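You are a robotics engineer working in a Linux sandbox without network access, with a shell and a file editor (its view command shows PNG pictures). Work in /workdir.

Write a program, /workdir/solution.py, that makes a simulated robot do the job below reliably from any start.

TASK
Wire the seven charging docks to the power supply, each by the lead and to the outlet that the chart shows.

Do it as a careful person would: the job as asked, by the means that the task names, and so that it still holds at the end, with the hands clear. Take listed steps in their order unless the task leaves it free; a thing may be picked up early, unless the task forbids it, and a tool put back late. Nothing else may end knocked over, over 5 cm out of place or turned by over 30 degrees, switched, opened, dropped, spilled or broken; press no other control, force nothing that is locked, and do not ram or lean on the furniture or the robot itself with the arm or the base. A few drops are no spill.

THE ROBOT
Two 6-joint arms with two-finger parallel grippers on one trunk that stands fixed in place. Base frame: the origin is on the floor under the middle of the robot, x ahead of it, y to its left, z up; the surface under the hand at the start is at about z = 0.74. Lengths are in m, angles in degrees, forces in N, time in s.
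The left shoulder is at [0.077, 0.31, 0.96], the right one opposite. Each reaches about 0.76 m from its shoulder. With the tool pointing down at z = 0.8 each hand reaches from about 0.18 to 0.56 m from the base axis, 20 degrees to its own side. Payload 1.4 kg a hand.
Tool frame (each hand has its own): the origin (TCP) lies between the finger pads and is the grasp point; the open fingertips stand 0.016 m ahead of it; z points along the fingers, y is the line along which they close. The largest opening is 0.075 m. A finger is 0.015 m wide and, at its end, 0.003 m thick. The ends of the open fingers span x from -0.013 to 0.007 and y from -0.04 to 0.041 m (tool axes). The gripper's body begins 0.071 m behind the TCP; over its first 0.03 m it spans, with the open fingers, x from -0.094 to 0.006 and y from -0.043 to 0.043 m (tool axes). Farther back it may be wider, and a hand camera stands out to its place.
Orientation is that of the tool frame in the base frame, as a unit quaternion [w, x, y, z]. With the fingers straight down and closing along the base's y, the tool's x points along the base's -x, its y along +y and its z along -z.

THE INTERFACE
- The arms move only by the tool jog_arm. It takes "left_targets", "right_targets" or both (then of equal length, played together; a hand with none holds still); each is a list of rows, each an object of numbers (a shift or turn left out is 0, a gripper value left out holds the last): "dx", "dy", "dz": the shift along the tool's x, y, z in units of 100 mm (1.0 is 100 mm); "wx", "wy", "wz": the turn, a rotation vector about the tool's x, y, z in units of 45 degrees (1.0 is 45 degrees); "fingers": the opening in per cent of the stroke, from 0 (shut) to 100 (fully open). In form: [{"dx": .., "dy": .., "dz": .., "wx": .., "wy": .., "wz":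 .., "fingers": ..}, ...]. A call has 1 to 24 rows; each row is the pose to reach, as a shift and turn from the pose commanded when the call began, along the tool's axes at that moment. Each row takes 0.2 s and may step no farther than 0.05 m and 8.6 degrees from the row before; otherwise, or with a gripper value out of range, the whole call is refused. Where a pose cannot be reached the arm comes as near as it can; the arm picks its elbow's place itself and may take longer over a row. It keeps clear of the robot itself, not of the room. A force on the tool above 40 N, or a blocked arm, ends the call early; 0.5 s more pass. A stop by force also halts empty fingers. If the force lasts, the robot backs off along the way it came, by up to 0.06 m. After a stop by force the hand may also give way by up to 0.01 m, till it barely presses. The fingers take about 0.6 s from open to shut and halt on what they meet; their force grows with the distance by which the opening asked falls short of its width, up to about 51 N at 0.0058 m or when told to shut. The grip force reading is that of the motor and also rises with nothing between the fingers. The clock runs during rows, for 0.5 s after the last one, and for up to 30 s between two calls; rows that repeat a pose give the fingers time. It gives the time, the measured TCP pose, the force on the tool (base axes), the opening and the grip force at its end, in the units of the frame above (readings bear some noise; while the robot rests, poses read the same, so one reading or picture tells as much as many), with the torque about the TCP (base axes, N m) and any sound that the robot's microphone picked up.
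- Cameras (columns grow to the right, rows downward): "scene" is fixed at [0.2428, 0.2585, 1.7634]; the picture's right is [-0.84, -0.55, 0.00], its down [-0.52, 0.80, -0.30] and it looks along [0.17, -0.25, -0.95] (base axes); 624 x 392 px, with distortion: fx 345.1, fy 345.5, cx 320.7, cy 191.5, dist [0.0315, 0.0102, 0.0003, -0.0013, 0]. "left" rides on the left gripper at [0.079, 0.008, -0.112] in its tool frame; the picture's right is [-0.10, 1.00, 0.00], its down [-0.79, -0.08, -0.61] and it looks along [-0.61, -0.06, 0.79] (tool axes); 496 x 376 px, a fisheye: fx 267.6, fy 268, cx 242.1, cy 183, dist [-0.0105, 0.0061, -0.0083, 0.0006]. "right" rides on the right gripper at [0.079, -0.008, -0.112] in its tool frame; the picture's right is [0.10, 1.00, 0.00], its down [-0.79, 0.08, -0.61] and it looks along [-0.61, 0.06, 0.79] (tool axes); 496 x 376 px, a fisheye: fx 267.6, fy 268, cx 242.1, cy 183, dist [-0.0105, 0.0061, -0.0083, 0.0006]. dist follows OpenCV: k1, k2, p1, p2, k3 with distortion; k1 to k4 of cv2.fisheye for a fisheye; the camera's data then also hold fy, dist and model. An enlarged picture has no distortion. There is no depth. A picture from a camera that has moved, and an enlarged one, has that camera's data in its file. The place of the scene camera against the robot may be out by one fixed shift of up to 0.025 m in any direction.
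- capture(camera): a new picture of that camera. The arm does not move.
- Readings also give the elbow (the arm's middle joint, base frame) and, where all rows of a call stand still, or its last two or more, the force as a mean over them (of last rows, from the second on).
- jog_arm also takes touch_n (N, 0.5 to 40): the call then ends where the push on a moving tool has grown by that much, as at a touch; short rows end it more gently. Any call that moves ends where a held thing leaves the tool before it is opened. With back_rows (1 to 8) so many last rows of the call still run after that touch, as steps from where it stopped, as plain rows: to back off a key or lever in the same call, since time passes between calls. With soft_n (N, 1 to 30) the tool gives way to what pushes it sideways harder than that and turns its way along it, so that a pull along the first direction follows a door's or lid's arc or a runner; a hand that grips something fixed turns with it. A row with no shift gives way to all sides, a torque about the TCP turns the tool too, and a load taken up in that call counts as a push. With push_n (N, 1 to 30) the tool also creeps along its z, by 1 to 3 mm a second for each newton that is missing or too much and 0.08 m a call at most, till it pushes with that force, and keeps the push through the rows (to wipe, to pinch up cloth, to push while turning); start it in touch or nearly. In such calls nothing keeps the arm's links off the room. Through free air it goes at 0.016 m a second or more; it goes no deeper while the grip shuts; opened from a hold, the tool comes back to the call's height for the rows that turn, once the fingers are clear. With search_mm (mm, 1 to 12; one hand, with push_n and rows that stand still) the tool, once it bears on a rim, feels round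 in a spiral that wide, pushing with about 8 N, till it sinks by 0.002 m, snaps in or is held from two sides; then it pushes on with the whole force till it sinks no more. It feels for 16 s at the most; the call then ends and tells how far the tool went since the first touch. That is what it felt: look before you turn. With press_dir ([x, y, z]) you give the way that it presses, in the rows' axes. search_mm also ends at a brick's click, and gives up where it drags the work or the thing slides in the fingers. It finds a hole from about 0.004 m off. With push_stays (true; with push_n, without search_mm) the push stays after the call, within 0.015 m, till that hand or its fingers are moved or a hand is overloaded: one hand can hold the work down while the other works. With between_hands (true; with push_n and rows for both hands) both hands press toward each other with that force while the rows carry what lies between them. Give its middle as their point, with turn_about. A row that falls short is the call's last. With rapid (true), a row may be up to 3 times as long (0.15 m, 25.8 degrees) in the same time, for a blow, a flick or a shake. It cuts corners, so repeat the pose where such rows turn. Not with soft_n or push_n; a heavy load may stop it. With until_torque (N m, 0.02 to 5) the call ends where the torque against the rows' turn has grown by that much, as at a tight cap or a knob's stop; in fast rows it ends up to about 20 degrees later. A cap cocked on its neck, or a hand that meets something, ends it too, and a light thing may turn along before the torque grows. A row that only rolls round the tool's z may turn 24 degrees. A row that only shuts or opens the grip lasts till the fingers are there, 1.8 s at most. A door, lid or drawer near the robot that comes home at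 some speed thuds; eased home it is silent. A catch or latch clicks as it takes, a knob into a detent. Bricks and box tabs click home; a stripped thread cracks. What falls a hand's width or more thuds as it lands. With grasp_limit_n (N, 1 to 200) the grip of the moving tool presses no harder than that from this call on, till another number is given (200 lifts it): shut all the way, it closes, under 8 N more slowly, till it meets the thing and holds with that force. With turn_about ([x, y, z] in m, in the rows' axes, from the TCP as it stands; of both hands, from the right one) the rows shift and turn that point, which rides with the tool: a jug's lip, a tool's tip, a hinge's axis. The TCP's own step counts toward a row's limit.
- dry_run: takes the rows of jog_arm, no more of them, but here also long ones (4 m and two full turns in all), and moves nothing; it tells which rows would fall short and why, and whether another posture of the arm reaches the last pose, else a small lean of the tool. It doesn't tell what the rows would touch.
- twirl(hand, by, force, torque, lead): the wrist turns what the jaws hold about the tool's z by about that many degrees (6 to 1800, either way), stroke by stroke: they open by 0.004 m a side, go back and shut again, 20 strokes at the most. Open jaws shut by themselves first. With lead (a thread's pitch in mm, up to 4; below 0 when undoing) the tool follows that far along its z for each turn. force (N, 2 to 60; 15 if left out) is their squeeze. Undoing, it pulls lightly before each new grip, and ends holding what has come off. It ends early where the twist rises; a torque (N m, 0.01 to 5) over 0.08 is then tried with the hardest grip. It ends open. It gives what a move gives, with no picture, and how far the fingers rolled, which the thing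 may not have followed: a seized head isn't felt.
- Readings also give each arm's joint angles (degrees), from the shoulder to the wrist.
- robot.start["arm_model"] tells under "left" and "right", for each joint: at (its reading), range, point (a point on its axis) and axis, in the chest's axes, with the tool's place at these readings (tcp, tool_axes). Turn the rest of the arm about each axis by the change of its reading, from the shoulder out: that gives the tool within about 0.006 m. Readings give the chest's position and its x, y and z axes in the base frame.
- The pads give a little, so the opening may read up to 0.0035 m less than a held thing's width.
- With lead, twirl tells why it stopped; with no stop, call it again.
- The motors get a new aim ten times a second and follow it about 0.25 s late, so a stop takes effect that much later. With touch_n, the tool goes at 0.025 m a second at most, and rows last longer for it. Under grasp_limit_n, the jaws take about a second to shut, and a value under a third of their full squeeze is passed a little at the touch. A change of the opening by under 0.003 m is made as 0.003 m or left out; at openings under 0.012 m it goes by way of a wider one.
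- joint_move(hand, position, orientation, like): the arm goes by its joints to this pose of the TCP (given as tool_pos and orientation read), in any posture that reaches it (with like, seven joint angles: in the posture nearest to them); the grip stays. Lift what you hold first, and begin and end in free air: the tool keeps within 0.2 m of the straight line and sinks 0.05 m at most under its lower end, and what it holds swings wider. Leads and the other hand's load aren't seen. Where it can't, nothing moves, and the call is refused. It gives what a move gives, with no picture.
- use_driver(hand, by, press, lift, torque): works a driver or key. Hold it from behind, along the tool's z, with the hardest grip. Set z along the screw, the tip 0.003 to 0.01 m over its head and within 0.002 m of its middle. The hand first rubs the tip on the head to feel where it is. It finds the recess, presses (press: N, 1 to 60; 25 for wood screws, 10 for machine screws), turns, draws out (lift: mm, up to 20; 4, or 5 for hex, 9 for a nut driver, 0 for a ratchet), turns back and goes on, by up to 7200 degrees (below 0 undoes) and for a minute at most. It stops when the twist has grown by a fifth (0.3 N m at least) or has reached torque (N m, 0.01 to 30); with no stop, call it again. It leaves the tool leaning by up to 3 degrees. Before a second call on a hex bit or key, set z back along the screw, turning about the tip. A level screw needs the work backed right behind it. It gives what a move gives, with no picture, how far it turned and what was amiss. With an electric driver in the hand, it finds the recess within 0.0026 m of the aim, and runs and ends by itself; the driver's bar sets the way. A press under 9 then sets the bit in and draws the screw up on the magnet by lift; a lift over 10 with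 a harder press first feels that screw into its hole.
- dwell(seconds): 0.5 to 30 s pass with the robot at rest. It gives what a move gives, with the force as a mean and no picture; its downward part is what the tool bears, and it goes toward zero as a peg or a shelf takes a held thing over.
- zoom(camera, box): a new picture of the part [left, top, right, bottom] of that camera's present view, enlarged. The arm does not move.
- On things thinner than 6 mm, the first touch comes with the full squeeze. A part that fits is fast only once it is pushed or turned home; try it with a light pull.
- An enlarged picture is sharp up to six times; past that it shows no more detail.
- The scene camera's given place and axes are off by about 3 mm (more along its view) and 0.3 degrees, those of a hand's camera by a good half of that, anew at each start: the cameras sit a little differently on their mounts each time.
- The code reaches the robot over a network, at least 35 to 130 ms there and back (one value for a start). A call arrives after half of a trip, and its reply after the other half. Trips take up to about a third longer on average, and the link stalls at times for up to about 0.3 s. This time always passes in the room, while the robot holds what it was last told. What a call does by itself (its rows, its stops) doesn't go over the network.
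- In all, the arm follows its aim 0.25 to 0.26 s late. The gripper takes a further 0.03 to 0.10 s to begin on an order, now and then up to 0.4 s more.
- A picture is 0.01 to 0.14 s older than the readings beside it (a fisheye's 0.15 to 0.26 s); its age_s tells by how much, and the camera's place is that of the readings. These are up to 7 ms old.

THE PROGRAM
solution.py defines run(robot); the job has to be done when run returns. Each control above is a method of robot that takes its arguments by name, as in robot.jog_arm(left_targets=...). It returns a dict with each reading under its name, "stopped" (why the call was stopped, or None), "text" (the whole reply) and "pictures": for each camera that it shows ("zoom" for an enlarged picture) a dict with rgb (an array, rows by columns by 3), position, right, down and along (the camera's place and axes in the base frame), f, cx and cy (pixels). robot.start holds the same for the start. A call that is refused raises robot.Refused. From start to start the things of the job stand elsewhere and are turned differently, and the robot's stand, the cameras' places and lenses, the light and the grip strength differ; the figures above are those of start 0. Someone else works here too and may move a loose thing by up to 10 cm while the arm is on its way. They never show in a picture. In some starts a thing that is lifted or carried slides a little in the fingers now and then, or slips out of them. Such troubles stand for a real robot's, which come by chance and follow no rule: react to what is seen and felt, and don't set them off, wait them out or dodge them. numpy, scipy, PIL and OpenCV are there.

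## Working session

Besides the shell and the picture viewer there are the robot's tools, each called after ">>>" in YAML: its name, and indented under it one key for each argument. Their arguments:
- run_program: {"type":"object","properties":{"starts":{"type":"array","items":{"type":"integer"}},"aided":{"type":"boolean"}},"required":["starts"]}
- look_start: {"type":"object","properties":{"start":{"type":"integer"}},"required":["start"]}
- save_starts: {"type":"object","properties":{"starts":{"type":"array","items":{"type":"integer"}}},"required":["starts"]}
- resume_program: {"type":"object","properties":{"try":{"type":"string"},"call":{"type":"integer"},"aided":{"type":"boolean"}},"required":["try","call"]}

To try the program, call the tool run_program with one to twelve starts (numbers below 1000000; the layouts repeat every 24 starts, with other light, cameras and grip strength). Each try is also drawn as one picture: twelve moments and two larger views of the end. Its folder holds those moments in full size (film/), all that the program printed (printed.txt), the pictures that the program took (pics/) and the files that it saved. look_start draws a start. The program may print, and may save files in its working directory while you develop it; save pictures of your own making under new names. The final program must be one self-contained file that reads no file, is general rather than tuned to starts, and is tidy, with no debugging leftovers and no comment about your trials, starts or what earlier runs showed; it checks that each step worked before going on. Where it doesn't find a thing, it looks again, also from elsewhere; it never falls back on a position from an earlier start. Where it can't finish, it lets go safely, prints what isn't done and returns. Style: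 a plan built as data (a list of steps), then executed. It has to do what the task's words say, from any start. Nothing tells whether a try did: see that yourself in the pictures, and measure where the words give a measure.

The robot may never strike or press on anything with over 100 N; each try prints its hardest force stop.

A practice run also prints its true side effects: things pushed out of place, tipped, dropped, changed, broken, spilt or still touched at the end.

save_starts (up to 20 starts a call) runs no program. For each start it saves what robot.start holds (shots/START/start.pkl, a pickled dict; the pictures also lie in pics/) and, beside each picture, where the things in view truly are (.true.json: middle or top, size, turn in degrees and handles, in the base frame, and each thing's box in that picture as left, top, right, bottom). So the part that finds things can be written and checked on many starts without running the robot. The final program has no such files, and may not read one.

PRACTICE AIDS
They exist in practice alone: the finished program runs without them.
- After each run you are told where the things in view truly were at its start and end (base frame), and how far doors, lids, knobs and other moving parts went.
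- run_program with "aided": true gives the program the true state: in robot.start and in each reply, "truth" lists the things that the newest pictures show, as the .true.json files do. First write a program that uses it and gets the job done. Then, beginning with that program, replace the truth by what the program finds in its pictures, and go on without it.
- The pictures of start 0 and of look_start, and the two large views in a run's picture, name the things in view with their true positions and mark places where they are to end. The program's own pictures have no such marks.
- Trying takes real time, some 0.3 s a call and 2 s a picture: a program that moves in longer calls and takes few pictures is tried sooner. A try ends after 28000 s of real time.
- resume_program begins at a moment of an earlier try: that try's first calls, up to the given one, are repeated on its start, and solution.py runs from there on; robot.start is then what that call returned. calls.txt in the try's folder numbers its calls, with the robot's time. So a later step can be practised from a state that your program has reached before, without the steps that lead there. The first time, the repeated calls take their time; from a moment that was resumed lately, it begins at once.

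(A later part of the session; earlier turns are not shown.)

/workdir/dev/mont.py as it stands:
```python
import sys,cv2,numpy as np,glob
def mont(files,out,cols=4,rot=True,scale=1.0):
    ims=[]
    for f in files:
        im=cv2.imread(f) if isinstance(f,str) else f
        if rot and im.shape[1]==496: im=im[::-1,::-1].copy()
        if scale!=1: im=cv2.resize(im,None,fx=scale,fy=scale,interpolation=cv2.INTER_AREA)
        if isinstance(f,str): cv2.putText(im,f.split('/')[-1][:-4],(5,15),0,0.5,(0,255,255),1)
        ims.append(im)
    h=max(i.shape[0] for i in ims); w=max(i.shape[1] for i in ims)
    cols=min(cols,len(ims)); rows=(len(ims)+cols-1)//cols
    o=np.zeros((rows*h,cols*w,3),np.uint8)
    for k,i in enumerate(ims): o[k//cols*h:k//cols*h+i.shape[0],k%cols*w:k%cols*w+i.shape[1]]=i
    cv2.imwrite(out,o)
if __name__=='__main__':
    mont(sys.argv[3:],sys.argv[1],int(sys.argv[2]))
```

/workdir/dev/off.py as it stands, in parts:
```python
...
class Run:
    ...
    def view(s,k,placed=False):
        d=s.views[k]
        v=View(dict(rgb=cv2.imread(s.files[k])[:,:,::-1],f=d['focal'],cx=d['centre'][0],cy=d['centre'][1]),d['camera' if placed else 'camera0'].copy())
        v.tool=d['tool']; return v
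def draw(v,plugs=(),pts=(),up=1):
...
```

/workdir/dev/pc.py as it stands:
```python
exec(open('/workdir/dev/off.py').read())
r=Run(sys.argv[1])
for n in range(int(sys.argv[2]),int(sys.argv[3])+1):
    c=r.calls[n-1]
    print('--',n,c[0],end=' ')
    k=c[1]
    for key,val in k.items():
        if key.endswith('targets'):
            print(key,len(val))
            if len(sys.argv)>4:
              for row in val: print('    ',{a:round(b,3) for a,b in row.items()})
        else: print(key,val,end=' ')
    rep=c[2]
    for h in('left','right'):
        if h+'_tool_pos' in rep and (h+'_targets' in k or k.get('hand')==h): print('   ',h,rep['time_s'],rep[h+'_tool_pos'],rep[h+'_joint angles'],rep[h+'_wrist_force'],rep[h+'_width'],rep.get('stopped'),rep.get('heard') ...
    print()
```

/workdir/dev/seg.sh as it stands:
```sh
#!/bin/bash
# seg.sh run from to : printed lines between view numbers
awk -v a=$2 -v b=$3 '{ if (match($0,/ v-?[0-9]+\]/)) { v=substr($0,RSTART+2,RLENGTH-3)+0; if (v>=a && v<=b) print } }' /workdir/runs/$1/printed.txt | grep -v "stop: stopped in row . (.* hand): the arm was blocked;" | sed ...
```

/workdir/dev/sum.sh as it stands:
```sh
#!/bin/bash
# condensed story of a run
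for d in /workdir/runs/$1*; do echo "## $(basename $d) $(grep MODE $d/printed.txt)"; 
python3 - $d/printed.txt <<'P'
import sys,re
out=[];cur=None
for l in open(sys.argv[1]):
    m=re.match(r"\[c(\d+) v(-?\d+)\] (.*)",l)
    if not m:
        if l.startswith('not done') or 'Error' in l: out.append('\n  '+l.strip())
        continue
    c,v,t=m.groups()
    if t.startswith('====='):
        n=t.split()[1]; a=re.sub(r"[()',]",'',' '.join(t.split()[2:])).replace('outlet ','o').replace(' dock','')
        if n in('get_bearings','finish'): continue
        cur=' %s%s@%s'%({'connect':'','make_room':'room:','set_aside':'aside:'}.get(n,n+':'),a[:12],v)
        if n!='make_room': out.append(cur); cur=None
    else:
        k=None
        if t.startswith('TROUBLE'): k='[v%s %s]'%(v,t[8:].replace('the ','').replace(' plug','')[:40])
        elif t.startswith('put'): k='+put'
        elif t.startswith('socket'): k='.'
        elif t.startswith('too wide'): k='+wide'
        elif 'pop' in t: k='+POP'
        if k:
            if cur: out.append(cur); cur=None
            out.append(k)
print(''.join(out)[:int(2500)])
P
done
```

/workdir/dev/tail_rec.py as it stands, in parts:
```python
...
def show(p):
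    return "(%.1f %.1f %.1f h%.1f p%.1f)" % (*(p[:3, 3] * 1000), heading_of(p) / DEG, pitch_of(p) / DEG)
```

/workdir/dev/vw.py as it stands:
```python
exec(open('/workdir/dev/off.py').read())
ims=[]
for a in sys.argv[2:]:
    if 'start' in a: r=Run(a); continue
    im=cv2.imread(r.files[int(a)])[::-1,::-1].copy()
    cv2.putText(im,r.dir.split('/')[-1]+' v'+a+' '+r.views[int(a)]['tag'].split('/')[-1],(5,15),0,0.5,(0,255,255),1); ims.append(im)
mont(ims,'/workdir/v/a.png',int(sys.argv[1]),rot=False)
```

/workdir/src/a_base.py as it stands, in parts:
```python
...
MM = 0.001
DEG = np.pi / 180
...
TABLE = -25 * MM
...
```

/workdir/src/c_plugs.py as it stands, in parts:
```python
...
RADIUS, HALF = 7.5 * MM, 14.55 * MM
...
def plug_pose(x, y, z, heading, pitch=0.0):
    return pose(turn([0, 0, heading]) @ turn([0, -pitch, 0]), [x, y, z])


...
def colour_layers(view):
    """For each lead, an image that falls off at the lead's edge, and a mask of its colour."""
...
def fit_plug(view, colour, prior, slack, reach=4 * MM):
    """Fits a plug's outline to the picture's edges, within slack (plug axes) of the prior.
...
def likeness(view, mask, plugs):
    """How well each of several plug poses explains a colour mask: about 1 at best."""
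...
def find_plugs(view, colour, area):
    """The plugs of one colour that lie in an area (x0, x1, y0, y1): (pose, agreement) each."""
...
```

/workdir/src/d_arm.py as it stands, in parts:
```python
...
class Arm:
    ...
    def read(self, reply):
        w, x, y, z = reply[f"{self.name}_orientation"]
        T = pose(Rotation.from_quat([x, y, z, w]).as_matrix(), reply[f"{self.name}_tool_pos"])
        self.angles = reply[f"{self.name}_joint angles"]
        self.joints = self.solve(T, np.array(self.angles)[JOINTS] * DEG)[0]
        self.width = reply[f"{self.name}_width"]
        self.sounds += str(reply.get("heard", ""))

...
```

```bash
cd /workdir; dev/sum.sh 015; python3 - <<'P'
import re,glob,ast
oy={'13':-0.07,'7':-0.02,'22':-0.07,'2':-0.12}
for f in sorted(glob.glob('/workdir/runs/015_*/printed.txt')):
    s=f.split('start')[1].split('/')[0]; print('##',s); line=''
    for l in open(f):
        m=re.search(r'\] (up|over|touch|low) \((\S+) (\S+) (\S+) .*strain (\S+) tcp \[.*?\] (.*)',l)
        if not m: continue
        t=[x for x in ast.literal_eval(m.group(6)) if 'plug' in x[0]]
        if not t: line+=' |%s ?'%m.group(1); continue
        lo=min(t,key=lambda x:x[1][2]); c=lo[1]
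        p=(round((c[0]-0.486)*1000),round((c[1]-oy[s])*1000),round((c[2]-0.764)*1000))
        if m.group(1)=='up' and float(m.group(4))<150: line=lo[0][:3]+' from (%s,%s)'%(m.group(2),m.group(3))
        if not(m.group(1)=='up' and 150<float(m.group(4))<250): line+=' |%s s%s %d,%d,%d t%s'%(m.group(1)[0],m.group(5),*p,lo[2])
        if m.group(1)=='low': print(line)
P
python3 - <<'P'
exec(open('/workdir/dev/off.py').read())
import re
args=[]
for s in (13,7,22,2):
    n='015_start%d'%s; L=open('/workdir/runs/'+n+'/printed.txt').read().split('\n'); vs=[]; low=False
    for l in L:
        if '] low' in l: low=True
        if low and '] survey' in l: vs.append(re.search(r' v(\d+)\]',l).group(1)); low=False
    args+= [n]+(vs+vs[-1:])[:5]
print(args)
os.system('python3 /workdir/dev/vw.py 5 '+' '.join(args))
P
```

```text
## 015_start13 MODE P
 o7@19. o1@26[v27 red cannot be looked at] o1@27[v28 red cannot be looked at]
  not done: connect outlet 1 - the red plug cannot be looked at radio@28[v29 red cannot be looked at] radio@29[v30 red cannot be looked at]
  not done: connect radio dock - the red plug cannot be looked at o2@30. torch@37+put. o4@48. scanner@55..[v62 right arm does not reach there] scanner@62[v62 right arm does not reach there]
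  not done: connect scanner dock - the right arm does not reach there o3@62. scrubber@69.
## 015_start2 MODE P
 o7@19. o1@26. radio@33. o2@40.. torch@48. o4@55. scanner@62. o3@69[v73 fingers missed blue] o3@73[v76 fingers missed blue]
  not done: connect outlet 3 - the fingers missed the blue plug scrubber@76[v79 fingers missed blue] scrubber@79[v82 fingers missed blue]
  not done: connect scrubber dock - the fingers missed the blue plug
## 015_start22 MODE P
 o7@19[v22 yellow is no longer where it was] o7@22. o1@29. radio@36. o2@43.... torch@53. o4@60. scanner@67. o3@74. scrubber@81[v85 blue slipped out of fingers] scrubber@85.
## 015_start7 MODE P
 o7@19. o1@26.. radio@34. o2@41.. torch@49.. o4@57. scanner@64. o3@71[v74 fingers missed blue] o3@74[v77 fingers missed blue]
  not done: connect outlet 3 - the fingers missed the blue plug scrubber@77[v80 fingers missed blue] scrubber@80.
## 13
yel from (-124.2,91.6) |u s0.4 -89,123,-16 t90 |u s0.2 -76,103,-10 t60 |u s1.0 -208,58,17 t11 |o s0.5 -122,-199,22 t9 |t s0.4 -107,-181,-10 t58 |l s0.4 -106,-178,-16 t90
gre from (-60.6,74.2) |u s0.3 -40,25,-16 t90 |u s0.4 -34,18,-10 t57 |u s0.8 -47,49,7 t15 |o s0.9 -78,140,12 t7 |t s0.1 -167,200,-10 t58 |l s0.8 -153,200,-16 t90
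whi from (-59.7,-21.5) |u s0.1 -46,-73,-16 t90 |u s0.1 -162,-30,-2 t24 |u s0.6 -90,-28,4 t7 |o s0.5 -69,30,2 t7 |t s0.1 -99,79,-10 t59 |l s0.1 -96,78,-16 t90
blu from (-60.3,260.0) |u s0.3 -20,211,-16 t90 |u s0.3 -22,202,-10 t57 |u s0.4 -152,274,14 t6 |o s0.8 -112,82,-2 t25 |t s0.5 -117,67,-16 t90 |l s0.5 -114,67,-16 t90
## 2
yel from (-60.6,66.3) |u s0.2 -34,119,-16 t90 |u s0.2 -148,91,-3 t28 |u s0.4 -97,55,2 t6 |o s0.3 -90,-167,19 t4 |t s0.5 -128,-190,-10 t58 |l s0.2 -128,-190,-10 t58
red from (-59.1,278.4) |u s0.4 -23,326,-16 t90 |u s0.3 -180,285,-1 t15 |u s0.1 -164,288,27 t5 |o s0.6 -77,203,0 t4 |t s0.3 -99,201,-10 t59 |l s0.6 -52,203,-16 t90
gre from (-97.1,24.5) |u s0.2 -91,-33,-16 t90 |u s0.4 -157,-2,-4 t33 |u s0.3 -158,15,17 t3 |o s0.8 -96,132,-1 t10 |t s0.3 -96,132,-1 t10 |l s0.2 -96,132,-1 t10
whi from (-116.5,-63.5) |u s0.1 -99,-122,-16 t90 |u s0.3 -101,-130,-16 t90 |u s0.7 -184,-63,17 t5 |o s0.4 -65,55,0 t7 |t s0.2 -70,37,-14 t81 |l s0.4 -70,40,-16 t90
## 22
yel from (-57.3,108.0) |u s0.0 -21,154,-16 t90 |u s0.4 -48,150,-10 t57 |u s0.9 -97,110,0 t2 |o s0.0 -95,-169,16 t4 |t s0.4 -112,-186,-10 t58 |l s0.3 -45,-188,-16 t90
red from (-61.0,243.4) |u s0.0 9,284,-16 t90 |u s0.2 -10,299,-16 t90 |u s0.6 -59,291,24 t16 |o s0.9 -99,219,6 t6 |t s0.5 -179,240,-10 t58 |l s0.1 -140,278,-16 t90
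gre from (-67.2,31.7) |u s0.1 -72,-26,-16 t90 |u s0.1 -174,26,-2 t24 |u s0.9 -123,25,0 t4 |o s0.3 -90,155,10 t4 |t s0.5 -119,165,-10 t58 |l s0.2 -119,165,-10 t58
whi from (-65.6,-61.5) |u s0.5 -32,-110,-16 t90 |u s0.4 -32,-117,-13 t73 |u s0.4 -50,-83,16 t15 |o s2.1 -33,47,2 t10 |t s0.2 -142,60,-10 t58 |l s0.2 -47,64,-16 t90
blu from (-58.3,263.5) |u s0.2 -79,161,-16 t90 |u s0.4 -119,168,-11 t66 |u s0.7 -157,271,23 t2 |o s0.4 -64,116,10 t31 |t s0.3 -64,116,10 t31 |l s0.2 -64,116,10 t31
## 7
yel from (-64.9,104.3) |u s0.2 -37,158,-16 t90 |u s0.6 -28,183,-16 t91 |u s0.5 -84,88,-1 t18 |o s0.2 -92,-148,18 t8 |t s0.1 -109,-189,-10 t58 |l s0.1 -52,-196,-16 t90
red from (-58.0,263.2) |u s0.1 11,317,-16 t90 |u s0.2 -261,255,-8 t52 |u s0.3 -210,267,37 t12 |o s0.2 -73,229,16 t8 |t s0.3 -144,165,-10 t58 |l s0.0 -127,156,-16 t90
gre from (-60.0,49.3) |u s0.3 -26,-5,-16 t90 |u s0.7 -200,50,-1 t13 |u s0.9 -119,49,5 t2 |o s0.3 -84,151,15 t5 |t s1.8 -129,185,-10 t58 |l s0.3 -130,185,-10 t58
whi from (-97.6,-79.4) |u s0.2 -103,-121,-16 t90 |u s0.4 -101,-120,-12 t67 |u s0.1 -129,-110,15 t8 |o s1.0 -75,50,0 t7 |t s0.1 -96,52,-10 t59 |l s0.4 -47,55,-16 t90
blu from (-112.1,186.9) |u s0.1 -92,154,-12 t69 |u s0.4 -98,154,-5 t40 |u s1.2 -170,197,-1 t12 |o s1.0 -91,-21,0 t4 |t s0.3 -107,-16,-10 t58 |l s0.2 -77,-13,-16 t90
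['015_start13', '26', '37', '55', '69', '69', '015_start7', '26', '34', '49', '64', '87', '015_start22', '29', '36', '53', '67', '81', '015_start2', '26', '33', '48', '62', '62']
```

View /workdir/v/a.png

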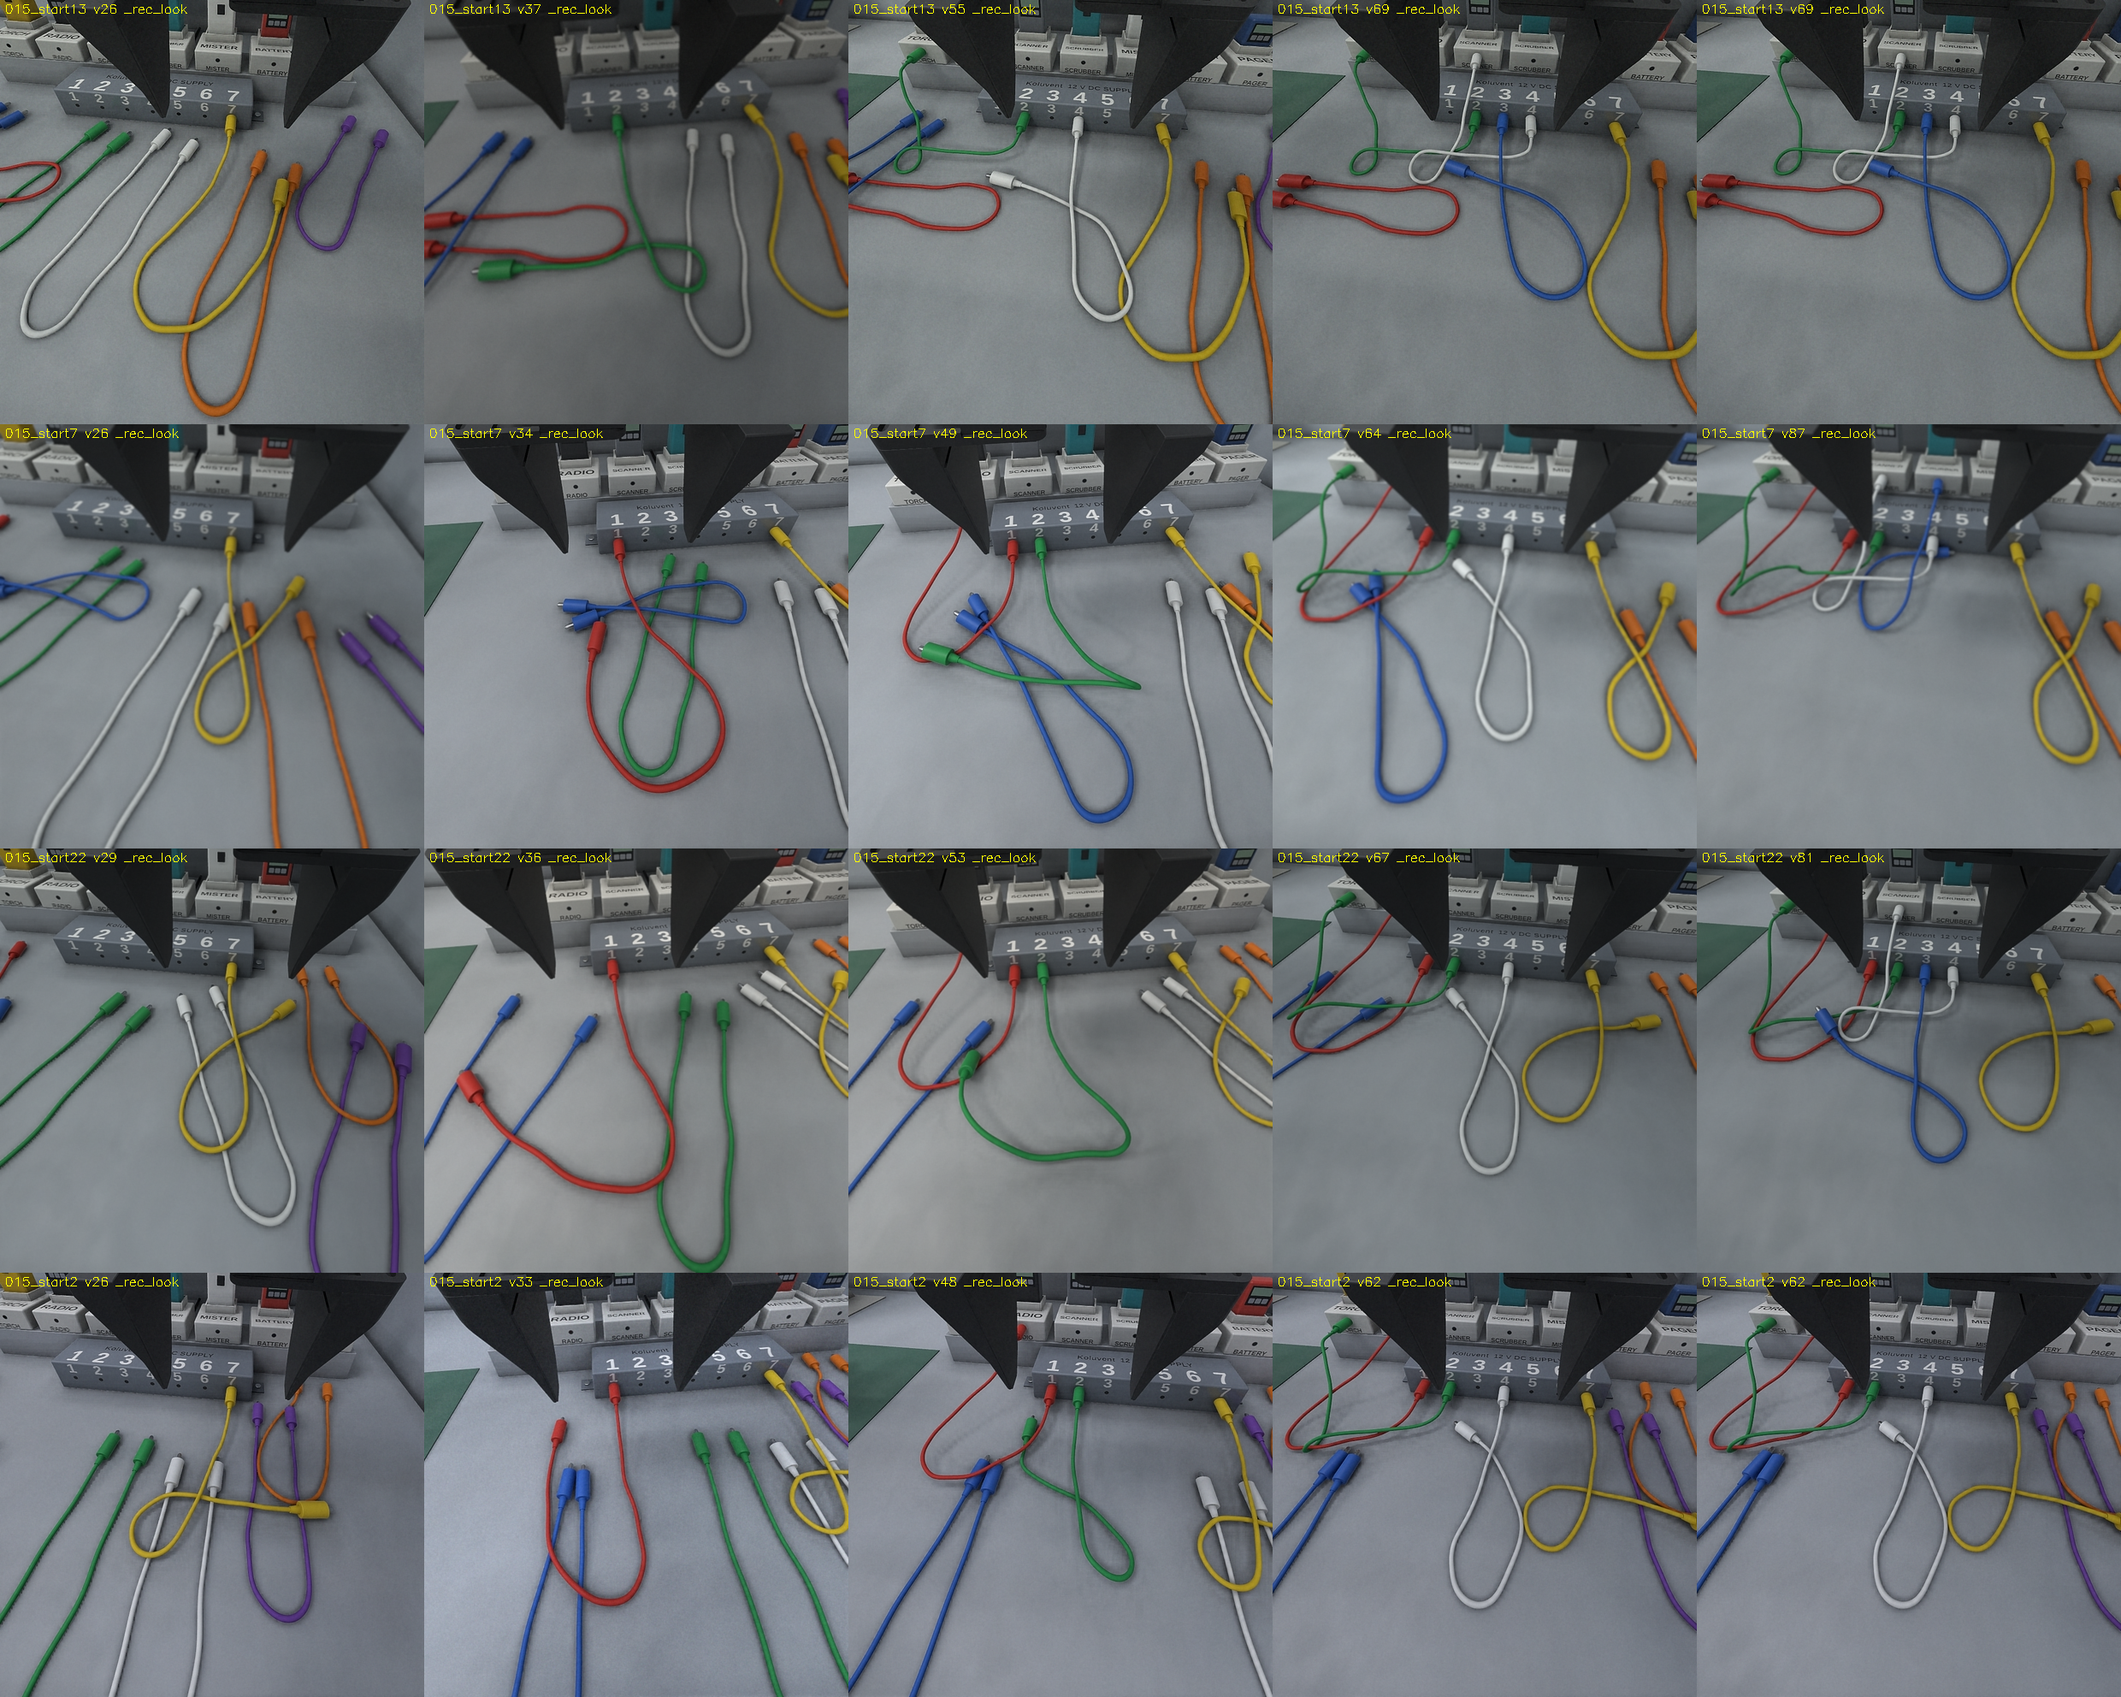

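```bash
cd /workdir; cat >> dev/off.py <<'P'
import json
def station_origin(start):
    t=json.load(open(glob.glob(f'/workdir/shots/{start%24}/pics/*scene*.true.json')[0]))['things']
    return t
def truth_of(r,k,y0):
    rep=r.calls[r.views[k]['n']-1][2]; T=rep.get('truth',[]); T=T.get('things',[]) if isinstance(T,dict) else T
    return [(t['name'].split()[0],np.array(t['centre'])-[0.4955,y0,0.7645],t.get('yaw'),t.get('tilt')) for t in T if t['name'].endswith(' plug')]
P
python3 - <<'P'
exec(open('/workdir/dev/off.py').read())
t=station_origin(2); print([(x['name'],x.get('centre')) for x in t if 'plug' not in x['name'] and 'lead' not in x['name']][:30])
r=Run('015_start2'); print(r.views[20]['tag'], truth_of(r,20,-0.12))
r=Run('014_start2'); v=r.view(124)
x,y=-0.0315,-0.1448
print([(show(p) if 0 else p[:3,3]*1000,a) for p,a in find_plugs(v,'yellow',(x-.05,x+.05,y-.05,y+.05))])
r=Run('015_start22')
for k in (21,22):
    v=r.view(k); print(r.views[k]['tag'],[(p[:3,3]*1000,a) for p,a in find_plugs(v,'yellow',(-.1,.05,.05,.2))])
P
dev/seg.sh 015_start22 20 22
```

```text
[]
find/survey/_rec_look [('red', array([-0.03,  0.32, -0.02]), 112.0, 90), ('red', array([-0.01,  0.28, -0.02]), 112.0, 90), ('blue', array([-0.13,  0.18, -0.02]), 80.0, 90), ('blue', array([-0.13,  0.16, -0.02]), 90.0, 90), ('yellow', array([-0.05,  0.11, -0.02]), 79.0, 90), ('yellow', array([-0.06,  0.07, -0.02]), 78.0, 90), ('green', array([-0.1 ,  0.02, -0.02]), 86.0, 90), ('green', array([-0.1 , -0.02, -0.02]), 86.0, 90), ('white', array([-0.12, -0.07, -0.02]), 90.0, 90), ('white', array([-0.13, -0.11, -0.02]), 90.0, 90)]
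[(array([  -5.26, -119.06,  -13.18]), np.float64(0.5740740740740741))]
take/inspect/_rec_look [(array([-31.18, 145.65, -21.26]), np.float64(1.0)), (array([-37.93, 100.37, -21.7 ]), np.float64(1.0))]
take/grasp/_rec_look [(array([-39.84, 109.78, -14.48]), np.float64(0.5192307692307693))]
[c46 v20] survey right 128 yellow(-27.6 150.2 -18.8 h-6.1 p-4.5) yellow(-34.4 104.4 -19.1 h-8.6 p-4.6)
[c48 v21] choice right (-37.9 100.4 -21.7 h-9.3 p-1.5) hold (12.0 0.0 -12.0 h0.0 p0.0) direct True cover 0.00
[c50 v22] hover (-36.0 98.7 -21.2 h-7.5 p-0.7) 0.13 (-39.2 98.2 -15.3 h-6.8 p-0.8) 0.20 (-45.3 98.3 -9.9 h-7.2 p-0.2) 0.24
[c50 v22] TROUBLE the yellow plug is no longer where it was
[c54 v22] ===== connect ('outlet 7',)
```

```bash
cd /workdir; cat > dev/t20.py <<'P'
exec(open('/workdir/dev/off.py').read())
r=Run('014_start2'); v=r.view(124)
mask=colour_layers(v)['yellow'][1].astype(np.float32)
level=TABLE+RADIUS
trials=np.array([plug_pose(x*MM,y*MM,level,h*DEG) for x in range(-40,-20,2) for y in range(-152,-136,1) for h in range(-20,21,5)])
sc=likeness(v,mask,trials); b=trials[sc.argmax()]; print(sc.max(),b[:3,3])
slack = np.r_[10 * MM, 10 * MM, 2.5 * MM, 1e-6, 6 * DEG, 20 * DEG]
p,a=fit_plug(v,'yellow',b,slack,3*MM); print(p[:3,3]*1000,a)
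ims=[draw(v,[b]),cv2.cvtColor((mask*255).astype(np.uint8),8)]
r=Run('015_start22')
for k in (21,22):
    v=r.view(k); ims.append(draw(v,[plug_pose(-.0375,.105,-.0175,-9*DEG)]))
mont(ims,'/workdir/v/a.png',4)
P
python3 dev/t20.py; python3 dev/pc.py 015_start22 47 50
```

```text
1.0 [-0.03 -0.15 -0.02]
[ -32.48 -145.48  -18.7 ] 0.8148148148148148
-- 47 jog_arm right_targets 8
    right 68.5 [0.4735, 0.025, 0.8799] [39.8, 64.6, 0.0, 27.7, 75.3, 105.2, 41.6] [-2.8, -1.3, 1.9] 0.0749 None None

-- 48 zoom camera right box [161, 0, 325, 80] 
-- 49 jog_arm right_targets 10
    right 71.4 [0.4379, 0.0168, 0.771] [43.5, 54.9, 0.0, 72.2, 39.7, 111.0, 45.2] [-6.9, -7.4, 1.5] 0.0221 None None

-- 50 zoom camera right box [197, 95, 309, 193] 
```

View /workdir/v/a.png

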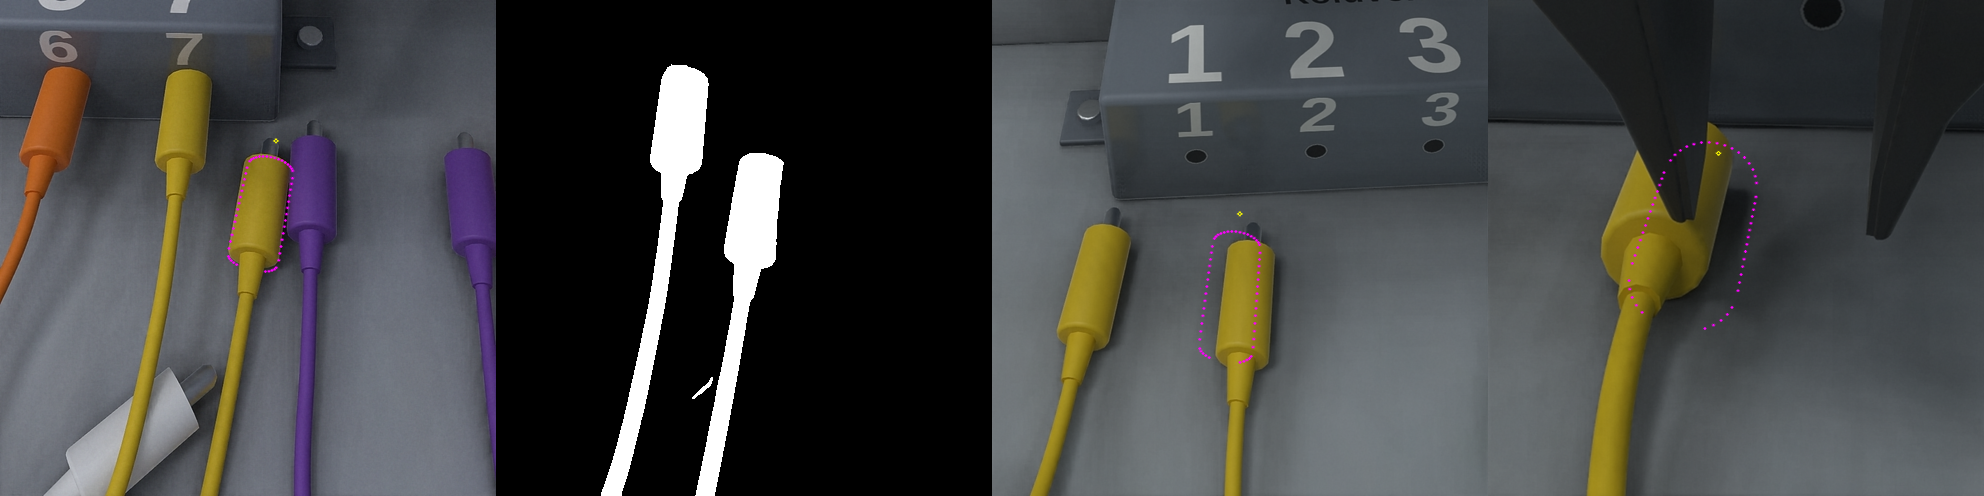

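```bash
cd /workdir; cat > dev/t21.py <<'P'
exec(open('/workdir/dev/off.py').read())
import re
Y0={13:-0.07,7:-0.02,22:-0.07,2:-0.12}
E={'choice':[],'hover':[],'held':[]}
for s,y0 in Y0.items():
    r=Run('015_start%d'%s)
    for l in open(r.dir+'/printed.txt'):
        m=re.match(r'\[c\d+ v(\d+)\] (choice \w+|hover) \((\S+) (\S+) (\S+) h(\S+) p(\S+)\)',l)
        if m:
            k=int(m.group(1)); p=np.array(m.groups()[2:5],float); T=truth_of(r,k,y0)
            if not T: continue
            t=min(T,key=lambda t:np.linalg.norm(t[1]*1000-p)); e=p-t[1]*1000
            E[m.group(2).split()[0]].append(np.r_[e,t[3],s,k,r.views[k]['hand']=='left',p[1]])
for k in('choice','hover'):
    a=np.array(E[k]); print(k,len(a)); print(np.percentile(a[:,:3],[0,10,50,90,100],axis=0).T)
    print(a[np.abs(a[:,:3]-np.median(a[:,:3],axis=0)).max(axis=1)>3.5])
P
python3 dev/t21.py; python3 - <<'P'
import pickle,numpy as np
s=pickle.load(open('/workdir/shots/0/start.pkl','rb'))
print(s['arm_model']['right']['range'])
P
```

```text
choice 41
[[-2.4 -0.5  2.8  4.2  9.1]
 [-4.6 -1.8  0.8  3.5  6.8]
 [-7.1 -4.2 -2.   0.5  1.7]]
[[  3.9  -2.8   1.   90.   13.   21.    0.   95.2]
 [ -2.4   4.2  -0.7  90.   13.   39.    0.  205.2]
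 [ -2.4   2.4  -0.   90.   13.   57.    0.   86.4]
 [ -0.8   2.1  -2.1  84.   13.   71.    0.   93.1]
 [  9.1   1.5   1.7  90.    7.   21.    0.  110.5]
 [  3.7  -2.9  -0.3  90.    7.   28.    1.  264.1]
 [  0.8   2.9  -5.5  88.    7.   51.    1.  196.9]
 [  2.8   4.9  -0.   90.    7.   79.    0.  171.9]
 [ -0.4  -4.6  -4.2  90.   22.   21.    0.  100.4]
 [  6.5  -0.7   0.5  90.   22.   24.    0.  104.3]
 [  2.8   0.1  -7.1  58.   22.   55.    1.  165.1]
 [  5.8   3.5  -6.  108.   22.   83.    0.  155.5]
 [ -0.9   6.8  -1.4 102.   22.   87.    0.  160.8]]
hover 41
[[-2.3 -0.7  2.   3.9  4.4]
 [-6.3 -2.8  0.4  3.3  8.5]
 [-6.5 -2.6 -0.7  1.2  2.6]]
[[  2.5  -3.2   1.6  90.   13.   22.    0.   94.8]
 [ -1.7   3.2   0.4  90.   13.   40.    0.  204.2]
 [ -1.8   1.2   0.6  90.   13.   58.    0.   85.2]
 [ -2.3   3.3  -1.4  84.   13.   72.    0.   94.3]
 [  2.6   4.3   1.3  90.    7.   80.    0.  171.3]
 [  1.3   4.6  -0.1  95.    7.   83.    0.  187.6]
 [  1.5  -6.3  -3.7  90.   22.   22.    0.   98.7]
 [  4.4  -3.1  -0.5  90.   22.   46.    1.   28.9]
 [  0.6  -1.2  -6.5  58.   22.   56.    1.  163.8]
 [  4.3   8.5  -2.6 108.   22.   84.    0.  160.5]
 [ -0.8   6.2   1.1 102.   22.   88.    0.  160.2]]
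[[-148.0, 173.0], [-88.0, 118.0], [0.0, 0.0], [2.0, 175.0], [-88.0, 88.0], [2.0, 178.0], [-118.0, 118.0]]
```

```bash
cd /workdir; dev/seg.sh 015_start13 56 62 | tail -28; python3 dev/pc.py 015_start13 286 290 | grep -v '^$' | cut -c1-260;  python3 dev/pc.py 014_start21 675 680 | grep -v '^$' | cut -c1-260; dev/seg.sh 014_start21 157 159 | head -8
```

```text
[c247 v56] survey left 84 white(-96.7 83.3 -19.0 h79.4 p-0.9)
[c250 v57] choice right (-100.9 86.4 -16.5 h81.1 p-1.2) hold (15.0 0.0 -12.0 h0.0 p0.0) direct True cover 0.00
[c252 v58] hover (-100.3 85.2 -15.9 h80.8 p-0.6) 0.85 (-100.7 82.1 -13.5 h80.6 p-2.8) 0.85 (-100.1 78.2 -5.4 h80.0 p-0.7) 0.24
[c254 v58] down [-0.45 1.4 0.32]
[c255 v58] grip 0.0135
[c257 v59] held (15.1 1.8 -12.7 h0.5 p2.0) 0.57 expected (13.3 0.0 -12.7 h0.0 p0.0) cover 0.00 w 0.0135
[c258 v59] carry (-100.7 85.3 78.4 h81.7 p0.4) strain 0.2
[c259 v59] carry (-43.0 90.1 81.8 h41.2 p0.3) strain 0.4
[c260 v59] carry (19.3 88.9 81.9 h0.1 p0.2) strain 0.0
[c261 v59] carry (16.7 89.7 52.9 h-0.1 p-0.5) strain 0.5
[c264 v61] held (16.0 1.6 -12.6 h0.5 p2.9) 0.65 expected (15.1 1.8 -12.7 h0.5 p2.0) cover 0.00 w 0.0135
[c264 v61] socket True [0. 0.27 1.21] tip [-13.72 1.05 -1.13] bias [-0.15 0.06 -0.5 -0.21 -0.06 0.07]
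[c270 v61] near [-6.07 1.17 1.01]
[c271 v61] poke [ 5.16 0.08 -0.12]
[c272 v61] push (4, 4) [ -3.49 -7.38 -20.86] 
[c273 v61] push (0, 0) [-3.17 0.52 -0.22] 
[c275 v62] held (15.9 1.6 -12.7 h0.4 p2.4) 0.67 expected (16.0 1.6 -12.6 h0.5 p2.9) cover 0.00 w 0.0135
[c275 v62] socket True [ 0. 0.34 -1.66] tip [-12.15 -1.31 1.3 ] bias [ 0.04 0.13 -0.44 -0.05 0.23 0.11]
[c276 v62] near [-5.04 0.19 -0.27]
[c277 v62] poke [5.42 0.23 5.41]
[c278 v62] push (4, 4) [ 7.96 -0.96 2.85] 
[c279 v62] push (8, 12, 15, 18, 20, 20) [18.45 -3.06 7.1 ] snap
[c281 v62] TROUBLE the right arm does not reach there
[c282 v62] ===== connect ('scanner dock',)
[c282 v62] TROUBLE the right arm does not reach there
[c283 v62] ===== connect ('outlet 3',)
-- 286 zoom camera left box [71, 0, 399, 184] 
-- 287 jog_arm left_targets 8
    left 410.1 [0.4925, 0.1796, 0.8762] [15.1, 34.0, 0.0, 83.8, 43.2, 88.8, 0.0] [-8.4, 1.8, -0.8] 0.0749 None None
-- 288 zoom camera left box [140, 0, 319, 117] 
-- 289 jog_arm left_targets 9
    left 412.9 [0.4751, 0.1888, 0.7925] [13.8, 30.4, 0.0, 114.9, 3.5, 85.5, -5.4] [0.1, -0.9, 3.4] 0.022 None None
-- 290 zoom camera left box [172, 61, 298, 177] 
-- 675 jog_arm right_targets 5
    right 988.4 [0.5375, -0.2909, 0.8297] [1.3, 35.8, 0.0, 94.5, 20.8, 90.3, -0.9] [-9.6, -0.1, -0.8] 0.0132 None None
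-- 676 jog_arm right_targets 2
    right 989.4 [0.5393, -0.2917, 0.8315] [1.2, 36.5, 0.0, 92.6, 22.8, 90.3, -0.9] [-12.5, 0.3, -2.2] 0.0132 None None
-- 677 jog_arm right_targets 6
    right 991.3 [0.552, -0.2923, 0.8328] [1.1, 37.5, 0.0, 91.3, 21.1, 90.4, -0.9] [-29.2, -0.3, -3.8] 0.0132 None snap
-- 678 jog_arm right_targets 6
    right 993.1 [0.5466, -0.2916, 0.8306] [1.2, 37.5, 0.0, 91.5, 22.0, 90.3, -0.9] [-0.1, 0.4, -0.3] 0.0132 None None
-- 679 jog_arm right_targets 2
    right 994.8 [0.5466, -0.2917, 0.8306] [1.2, 37.5, 0.0, 91.5, 22.0, 90.3, -0.9] [0.9, 0.6, -0.9] 0.0224 None None
-- 680 jog_arm right_targets 7
    right 996.9 [0.5386, -0.292, 0.8661] [1.1, 33.1, 0.0, 90.0, 28.4, 90.3, -0.9] [-0.8, 0.1, -3.9] 0.0224 None None
[c722 v157] shortfalls {'battery dock': [-0.3, -0.1], 'mister dock': [0.1, 0.3], 'outlet 1': [0.2, 0.4], 'outlet 2': [-0.2, -0.1], 'outlet 3': [-0.2, -0.2], 'outlet 4': [
[c722 v157] ===== connect ('scanner dock',)
[c725 v158] survey left 112 white(-50.4 97.5 -17.4 h78.7 p-2.9) white(-16.3 -13.1 -17.8 h9.3 p0.1)
[c728 v159] TROUBLE the white plug is no longer where it was
[c728 v159] TROUBLE the right arm does not reach there
[c728 v159] ===== finish ()
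[c728 v159] TROUBLE the right arm does not reach there
[c728 v159] ===== finish ()
```

```bash
cd /workdir; python3 dev/pc.py 015_start13 271 285 | grep -v '^$' | cut -c1-200 | grep -v "^--.*targets";  python3 dev/pc.py 015_start13 272 272 1; python3 dev/pc.py 014_start21 725 728 | grep -v '^$' | cut -c1-260; python3 - <<'P'
exec(open('/workdir/dev/off.py').read())
r=Run('015_start13')
for n in (272,277,280,281): print(r.calls[n-1][2]['text'][-420:].replace('\n',' | '),'\n')
P
```

```text
    right 384.0 [0.5409, 0.0138, 0.8303] [35.1, 67.5, 0.0, 34.7, 56.1, 106.3, 40.0] [-11.5, -8.3, 0.3] 0.0135 None None
    right 385.0 [0.5328, 0.0069, 0.8132] [35.0, 73.7, 0.0, 25.5, 63.7, 106.1, 39.4] [-8.2, -3.2, -4.8] 0.0135 None None
    right 386.0 [0.5328, 0.0136, 0.8314] [35.5, 67.1, 0.0, 35.0, 57.6, 106.2, 39.3] [3.9, 2.6, -0.4] 0.0135 None None
    right 388.0 [0.5247, 0.0124, 0.8318] [36.0, 65.6, 0.0, 37.8, 57.6, 106.4, 39.7] [-11.5, -7.8, -1.7] 0.0135 None None
-- 275 zoom camera right box [203, 120, 283, 200] 
    right 389.9 [0.5311, 0.0138, 0.8292] [35.7, 67.7, 0.0, 34.3, 58.4, 106.4, 39.8] [-11.1, -7.6, -1.0] 0.0135 None None
    right 391.5 [0.5413, 0.014, 0.8336] [35.1, 69.4, 0.0, 30.3, 59.2, 106.5, 39.8] [-4.9, -3.6, 1.7] 0.0135 None None
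    right 392.5 [0.5437, 0.0128, 0.8307] [35.0, 69.1, 0.0, 31.6, 57.7, 106.6, 39.4] [1.1, 4.2, 0.1] 0.0135 None None
    right 394.2 [0.554, 0.0109, 0.8342] [34.3, 74.4, 0.0, 20.3, 62.9, 106.8, 38.9] [-22.1, -2.3, 0.3] 0.0135 None snap
    right 396.1 [0.5501, 0.0138, 0.8277] [34.6, 75.7, 0.0, 19.0, 63.7, 106.4, 38.6] [3.9, 3.8, 0.6] 0.0135 None None
    right 397.3 [0.5514, 0.0146, 0.8286] [34.6, 75.3, 0.0, 19.7, 62.9, 106.4, 38.7] [3.2, 1.6, -0.5] 0.0215 None None
    right 399.1 [0.5191, 0.0056, 0.8588] [35.9, 62.4, 0.0, 37.6, 61.3, 106.9, 40.0] [0.3, -1.4, -3.1] 0.0215 None None
    right 400.8 [0.4942, 0.0034, 0.876] [37.4, 54.2, 0.0, 49.2, 58.7, 107.6, 41.8] [8.4, 5.9, 0.4] 0.0215 None None
    right 404.7 [0.2821, -0.3599, 1.012] [-11.9, 2.3, 0.0, 95.4, 84.2, 92.8, -6.2] [0.4, 1.3, -3.8] 0.0215 None None
    left 407.4 [0.3442, 0.155, 0.9185] [26.2, 5.2, 0.0, 112.7, 45.8, 95.6, 27.9] [-0.8, 1.8, 2.0] 0.0749 None None
-- 272 jog_arm right_targets 2
     {'dx': -0.263, 'dy': -0.01, 'dz': -0.081, 'wx': 0.009, 'wy': -0.078, 'wz': 0.005}
     {'dx': -0.263, 'dy': -0.01, 'dz': -0.081, 'wx': 0.009, 'wy': -0.078, 'wz': 0.005}
    right 385.0 [0.5328, 0.0069, 0.8132] [35.0, 73.7, 0.0, 25.5, 63.7, 106.1, 39.4] [-8.2, -3.2, -4.8] 0.0135 None None

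-- 725 zoom camera left box [70, 0, 401, 184] 
-- 726 jog_arm left_targets 11
    left 1068.5 [0.3039, 0.363, 1.0039] [-11.9, 4.3, 0.0, 94.5, 80.3, 91.4, -9.4] [-5.7, -3.9, -3.2] 0.0752 None None
-- 727 jog_arm right_targets 19
    right 1072.9 [0.4496, 0.0872, 0.8759] [43.3, 65.1, 0.0, 28.3, 68.4, 76.5, -35.2] [-7.5, -8.4, -1.2] 0.0752 None None
-- 728 zoom camera right box [162, 0, 330, 88] 
, -0.021] | right_wrist_force: [-8.2, -3.2, -4.8] | right_wrist_torque: [-0.07, 0.17, -0.04] | right_width: 0.0135 | right_finger_force: 50.0 | right_joint angles: [35.0, 73.7, 0.0, 25.5, 63.7, 106.1, 39.4] | right_elbow: [0.284, -0.143, 1.0339] | right joints allow a turn about the tool's z of: [80.0, 0.0] | chest position: [0.0001, -0.0, 0.9601] | chest axes: [[1.0, 0.0, -0.0001], [0.0, 1.0, 0.0], [0.0001, 0.0, 1.0]] | stops so far: 6 

 0.971, -0.001] | right_wrist_force: [-4.9, -3.6, 1.7] | right_wrist_torque: [-0.03, 0.11, 0.02] | right_width: 0.0135 | right_finger_force: 50.3 | right_joint angles: [35.1, 69.4, 0.0, 30.3, 59.2, 106.5, 39.8] | right_elbow: [0.279, -0.1458, 1.0529] | right joints allow a turn about the tool's z of: [70.0, -10.0] | chest position: [0.0001, -0.0, 0.9601] | chest axes: [[1.0, 0.0, 0.0], [0.0, 1.0, 0.0], [0.0, 0.0, 1.0]] | stops so far: 6 

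.971, -0.001] | right_wrist_force: [3.9, 3.8, 0.6] | right_wrist_torque: [-0.01, 0.02, 0.07] | right_width: 0.0135 | right_finger_force: 50.4 | right_joint angles: [34.6, 75.7, 0.0, 19.0, 63.7, 106.4, 38.6] | right_elbow: [0.2869, -0.1431, 1.0251] | right joints allow a turn about the tool's z of: [80.0, 0.0] | chest position: [-0.0, -0.0, 0.9601] | chest axes: [[1.0, 0.0, 0.0001], [0.0, 1.0, 0.0], [-0.0001, 0.0, 1.0]] | stops so far: 6 

e: [3.2, 1.6, -0.5] | right_mean force: [3.09, 2.34, -0.63] | right_wrist_torque: [0.05, 0.03, 0.11] | right_width: 0.0215 | right_finger_force: 0.1 | right_joint angles: [34.6, 75.3, 0.0, 19.7, 62.9, 106.4, 38.7] | right_elbow: [0.287, -0.143, 1.0269] | right joints allow a turn about the tool's z of: [80.0, 0.0] | chest position: [0.0001, -0.0, 0.9601] | chest axes: [[1.0, 0.0, 0.0], [0.0, 1.0, 0.0], [0.0, 0.0, 1.0]] | stops so far: 6 
```

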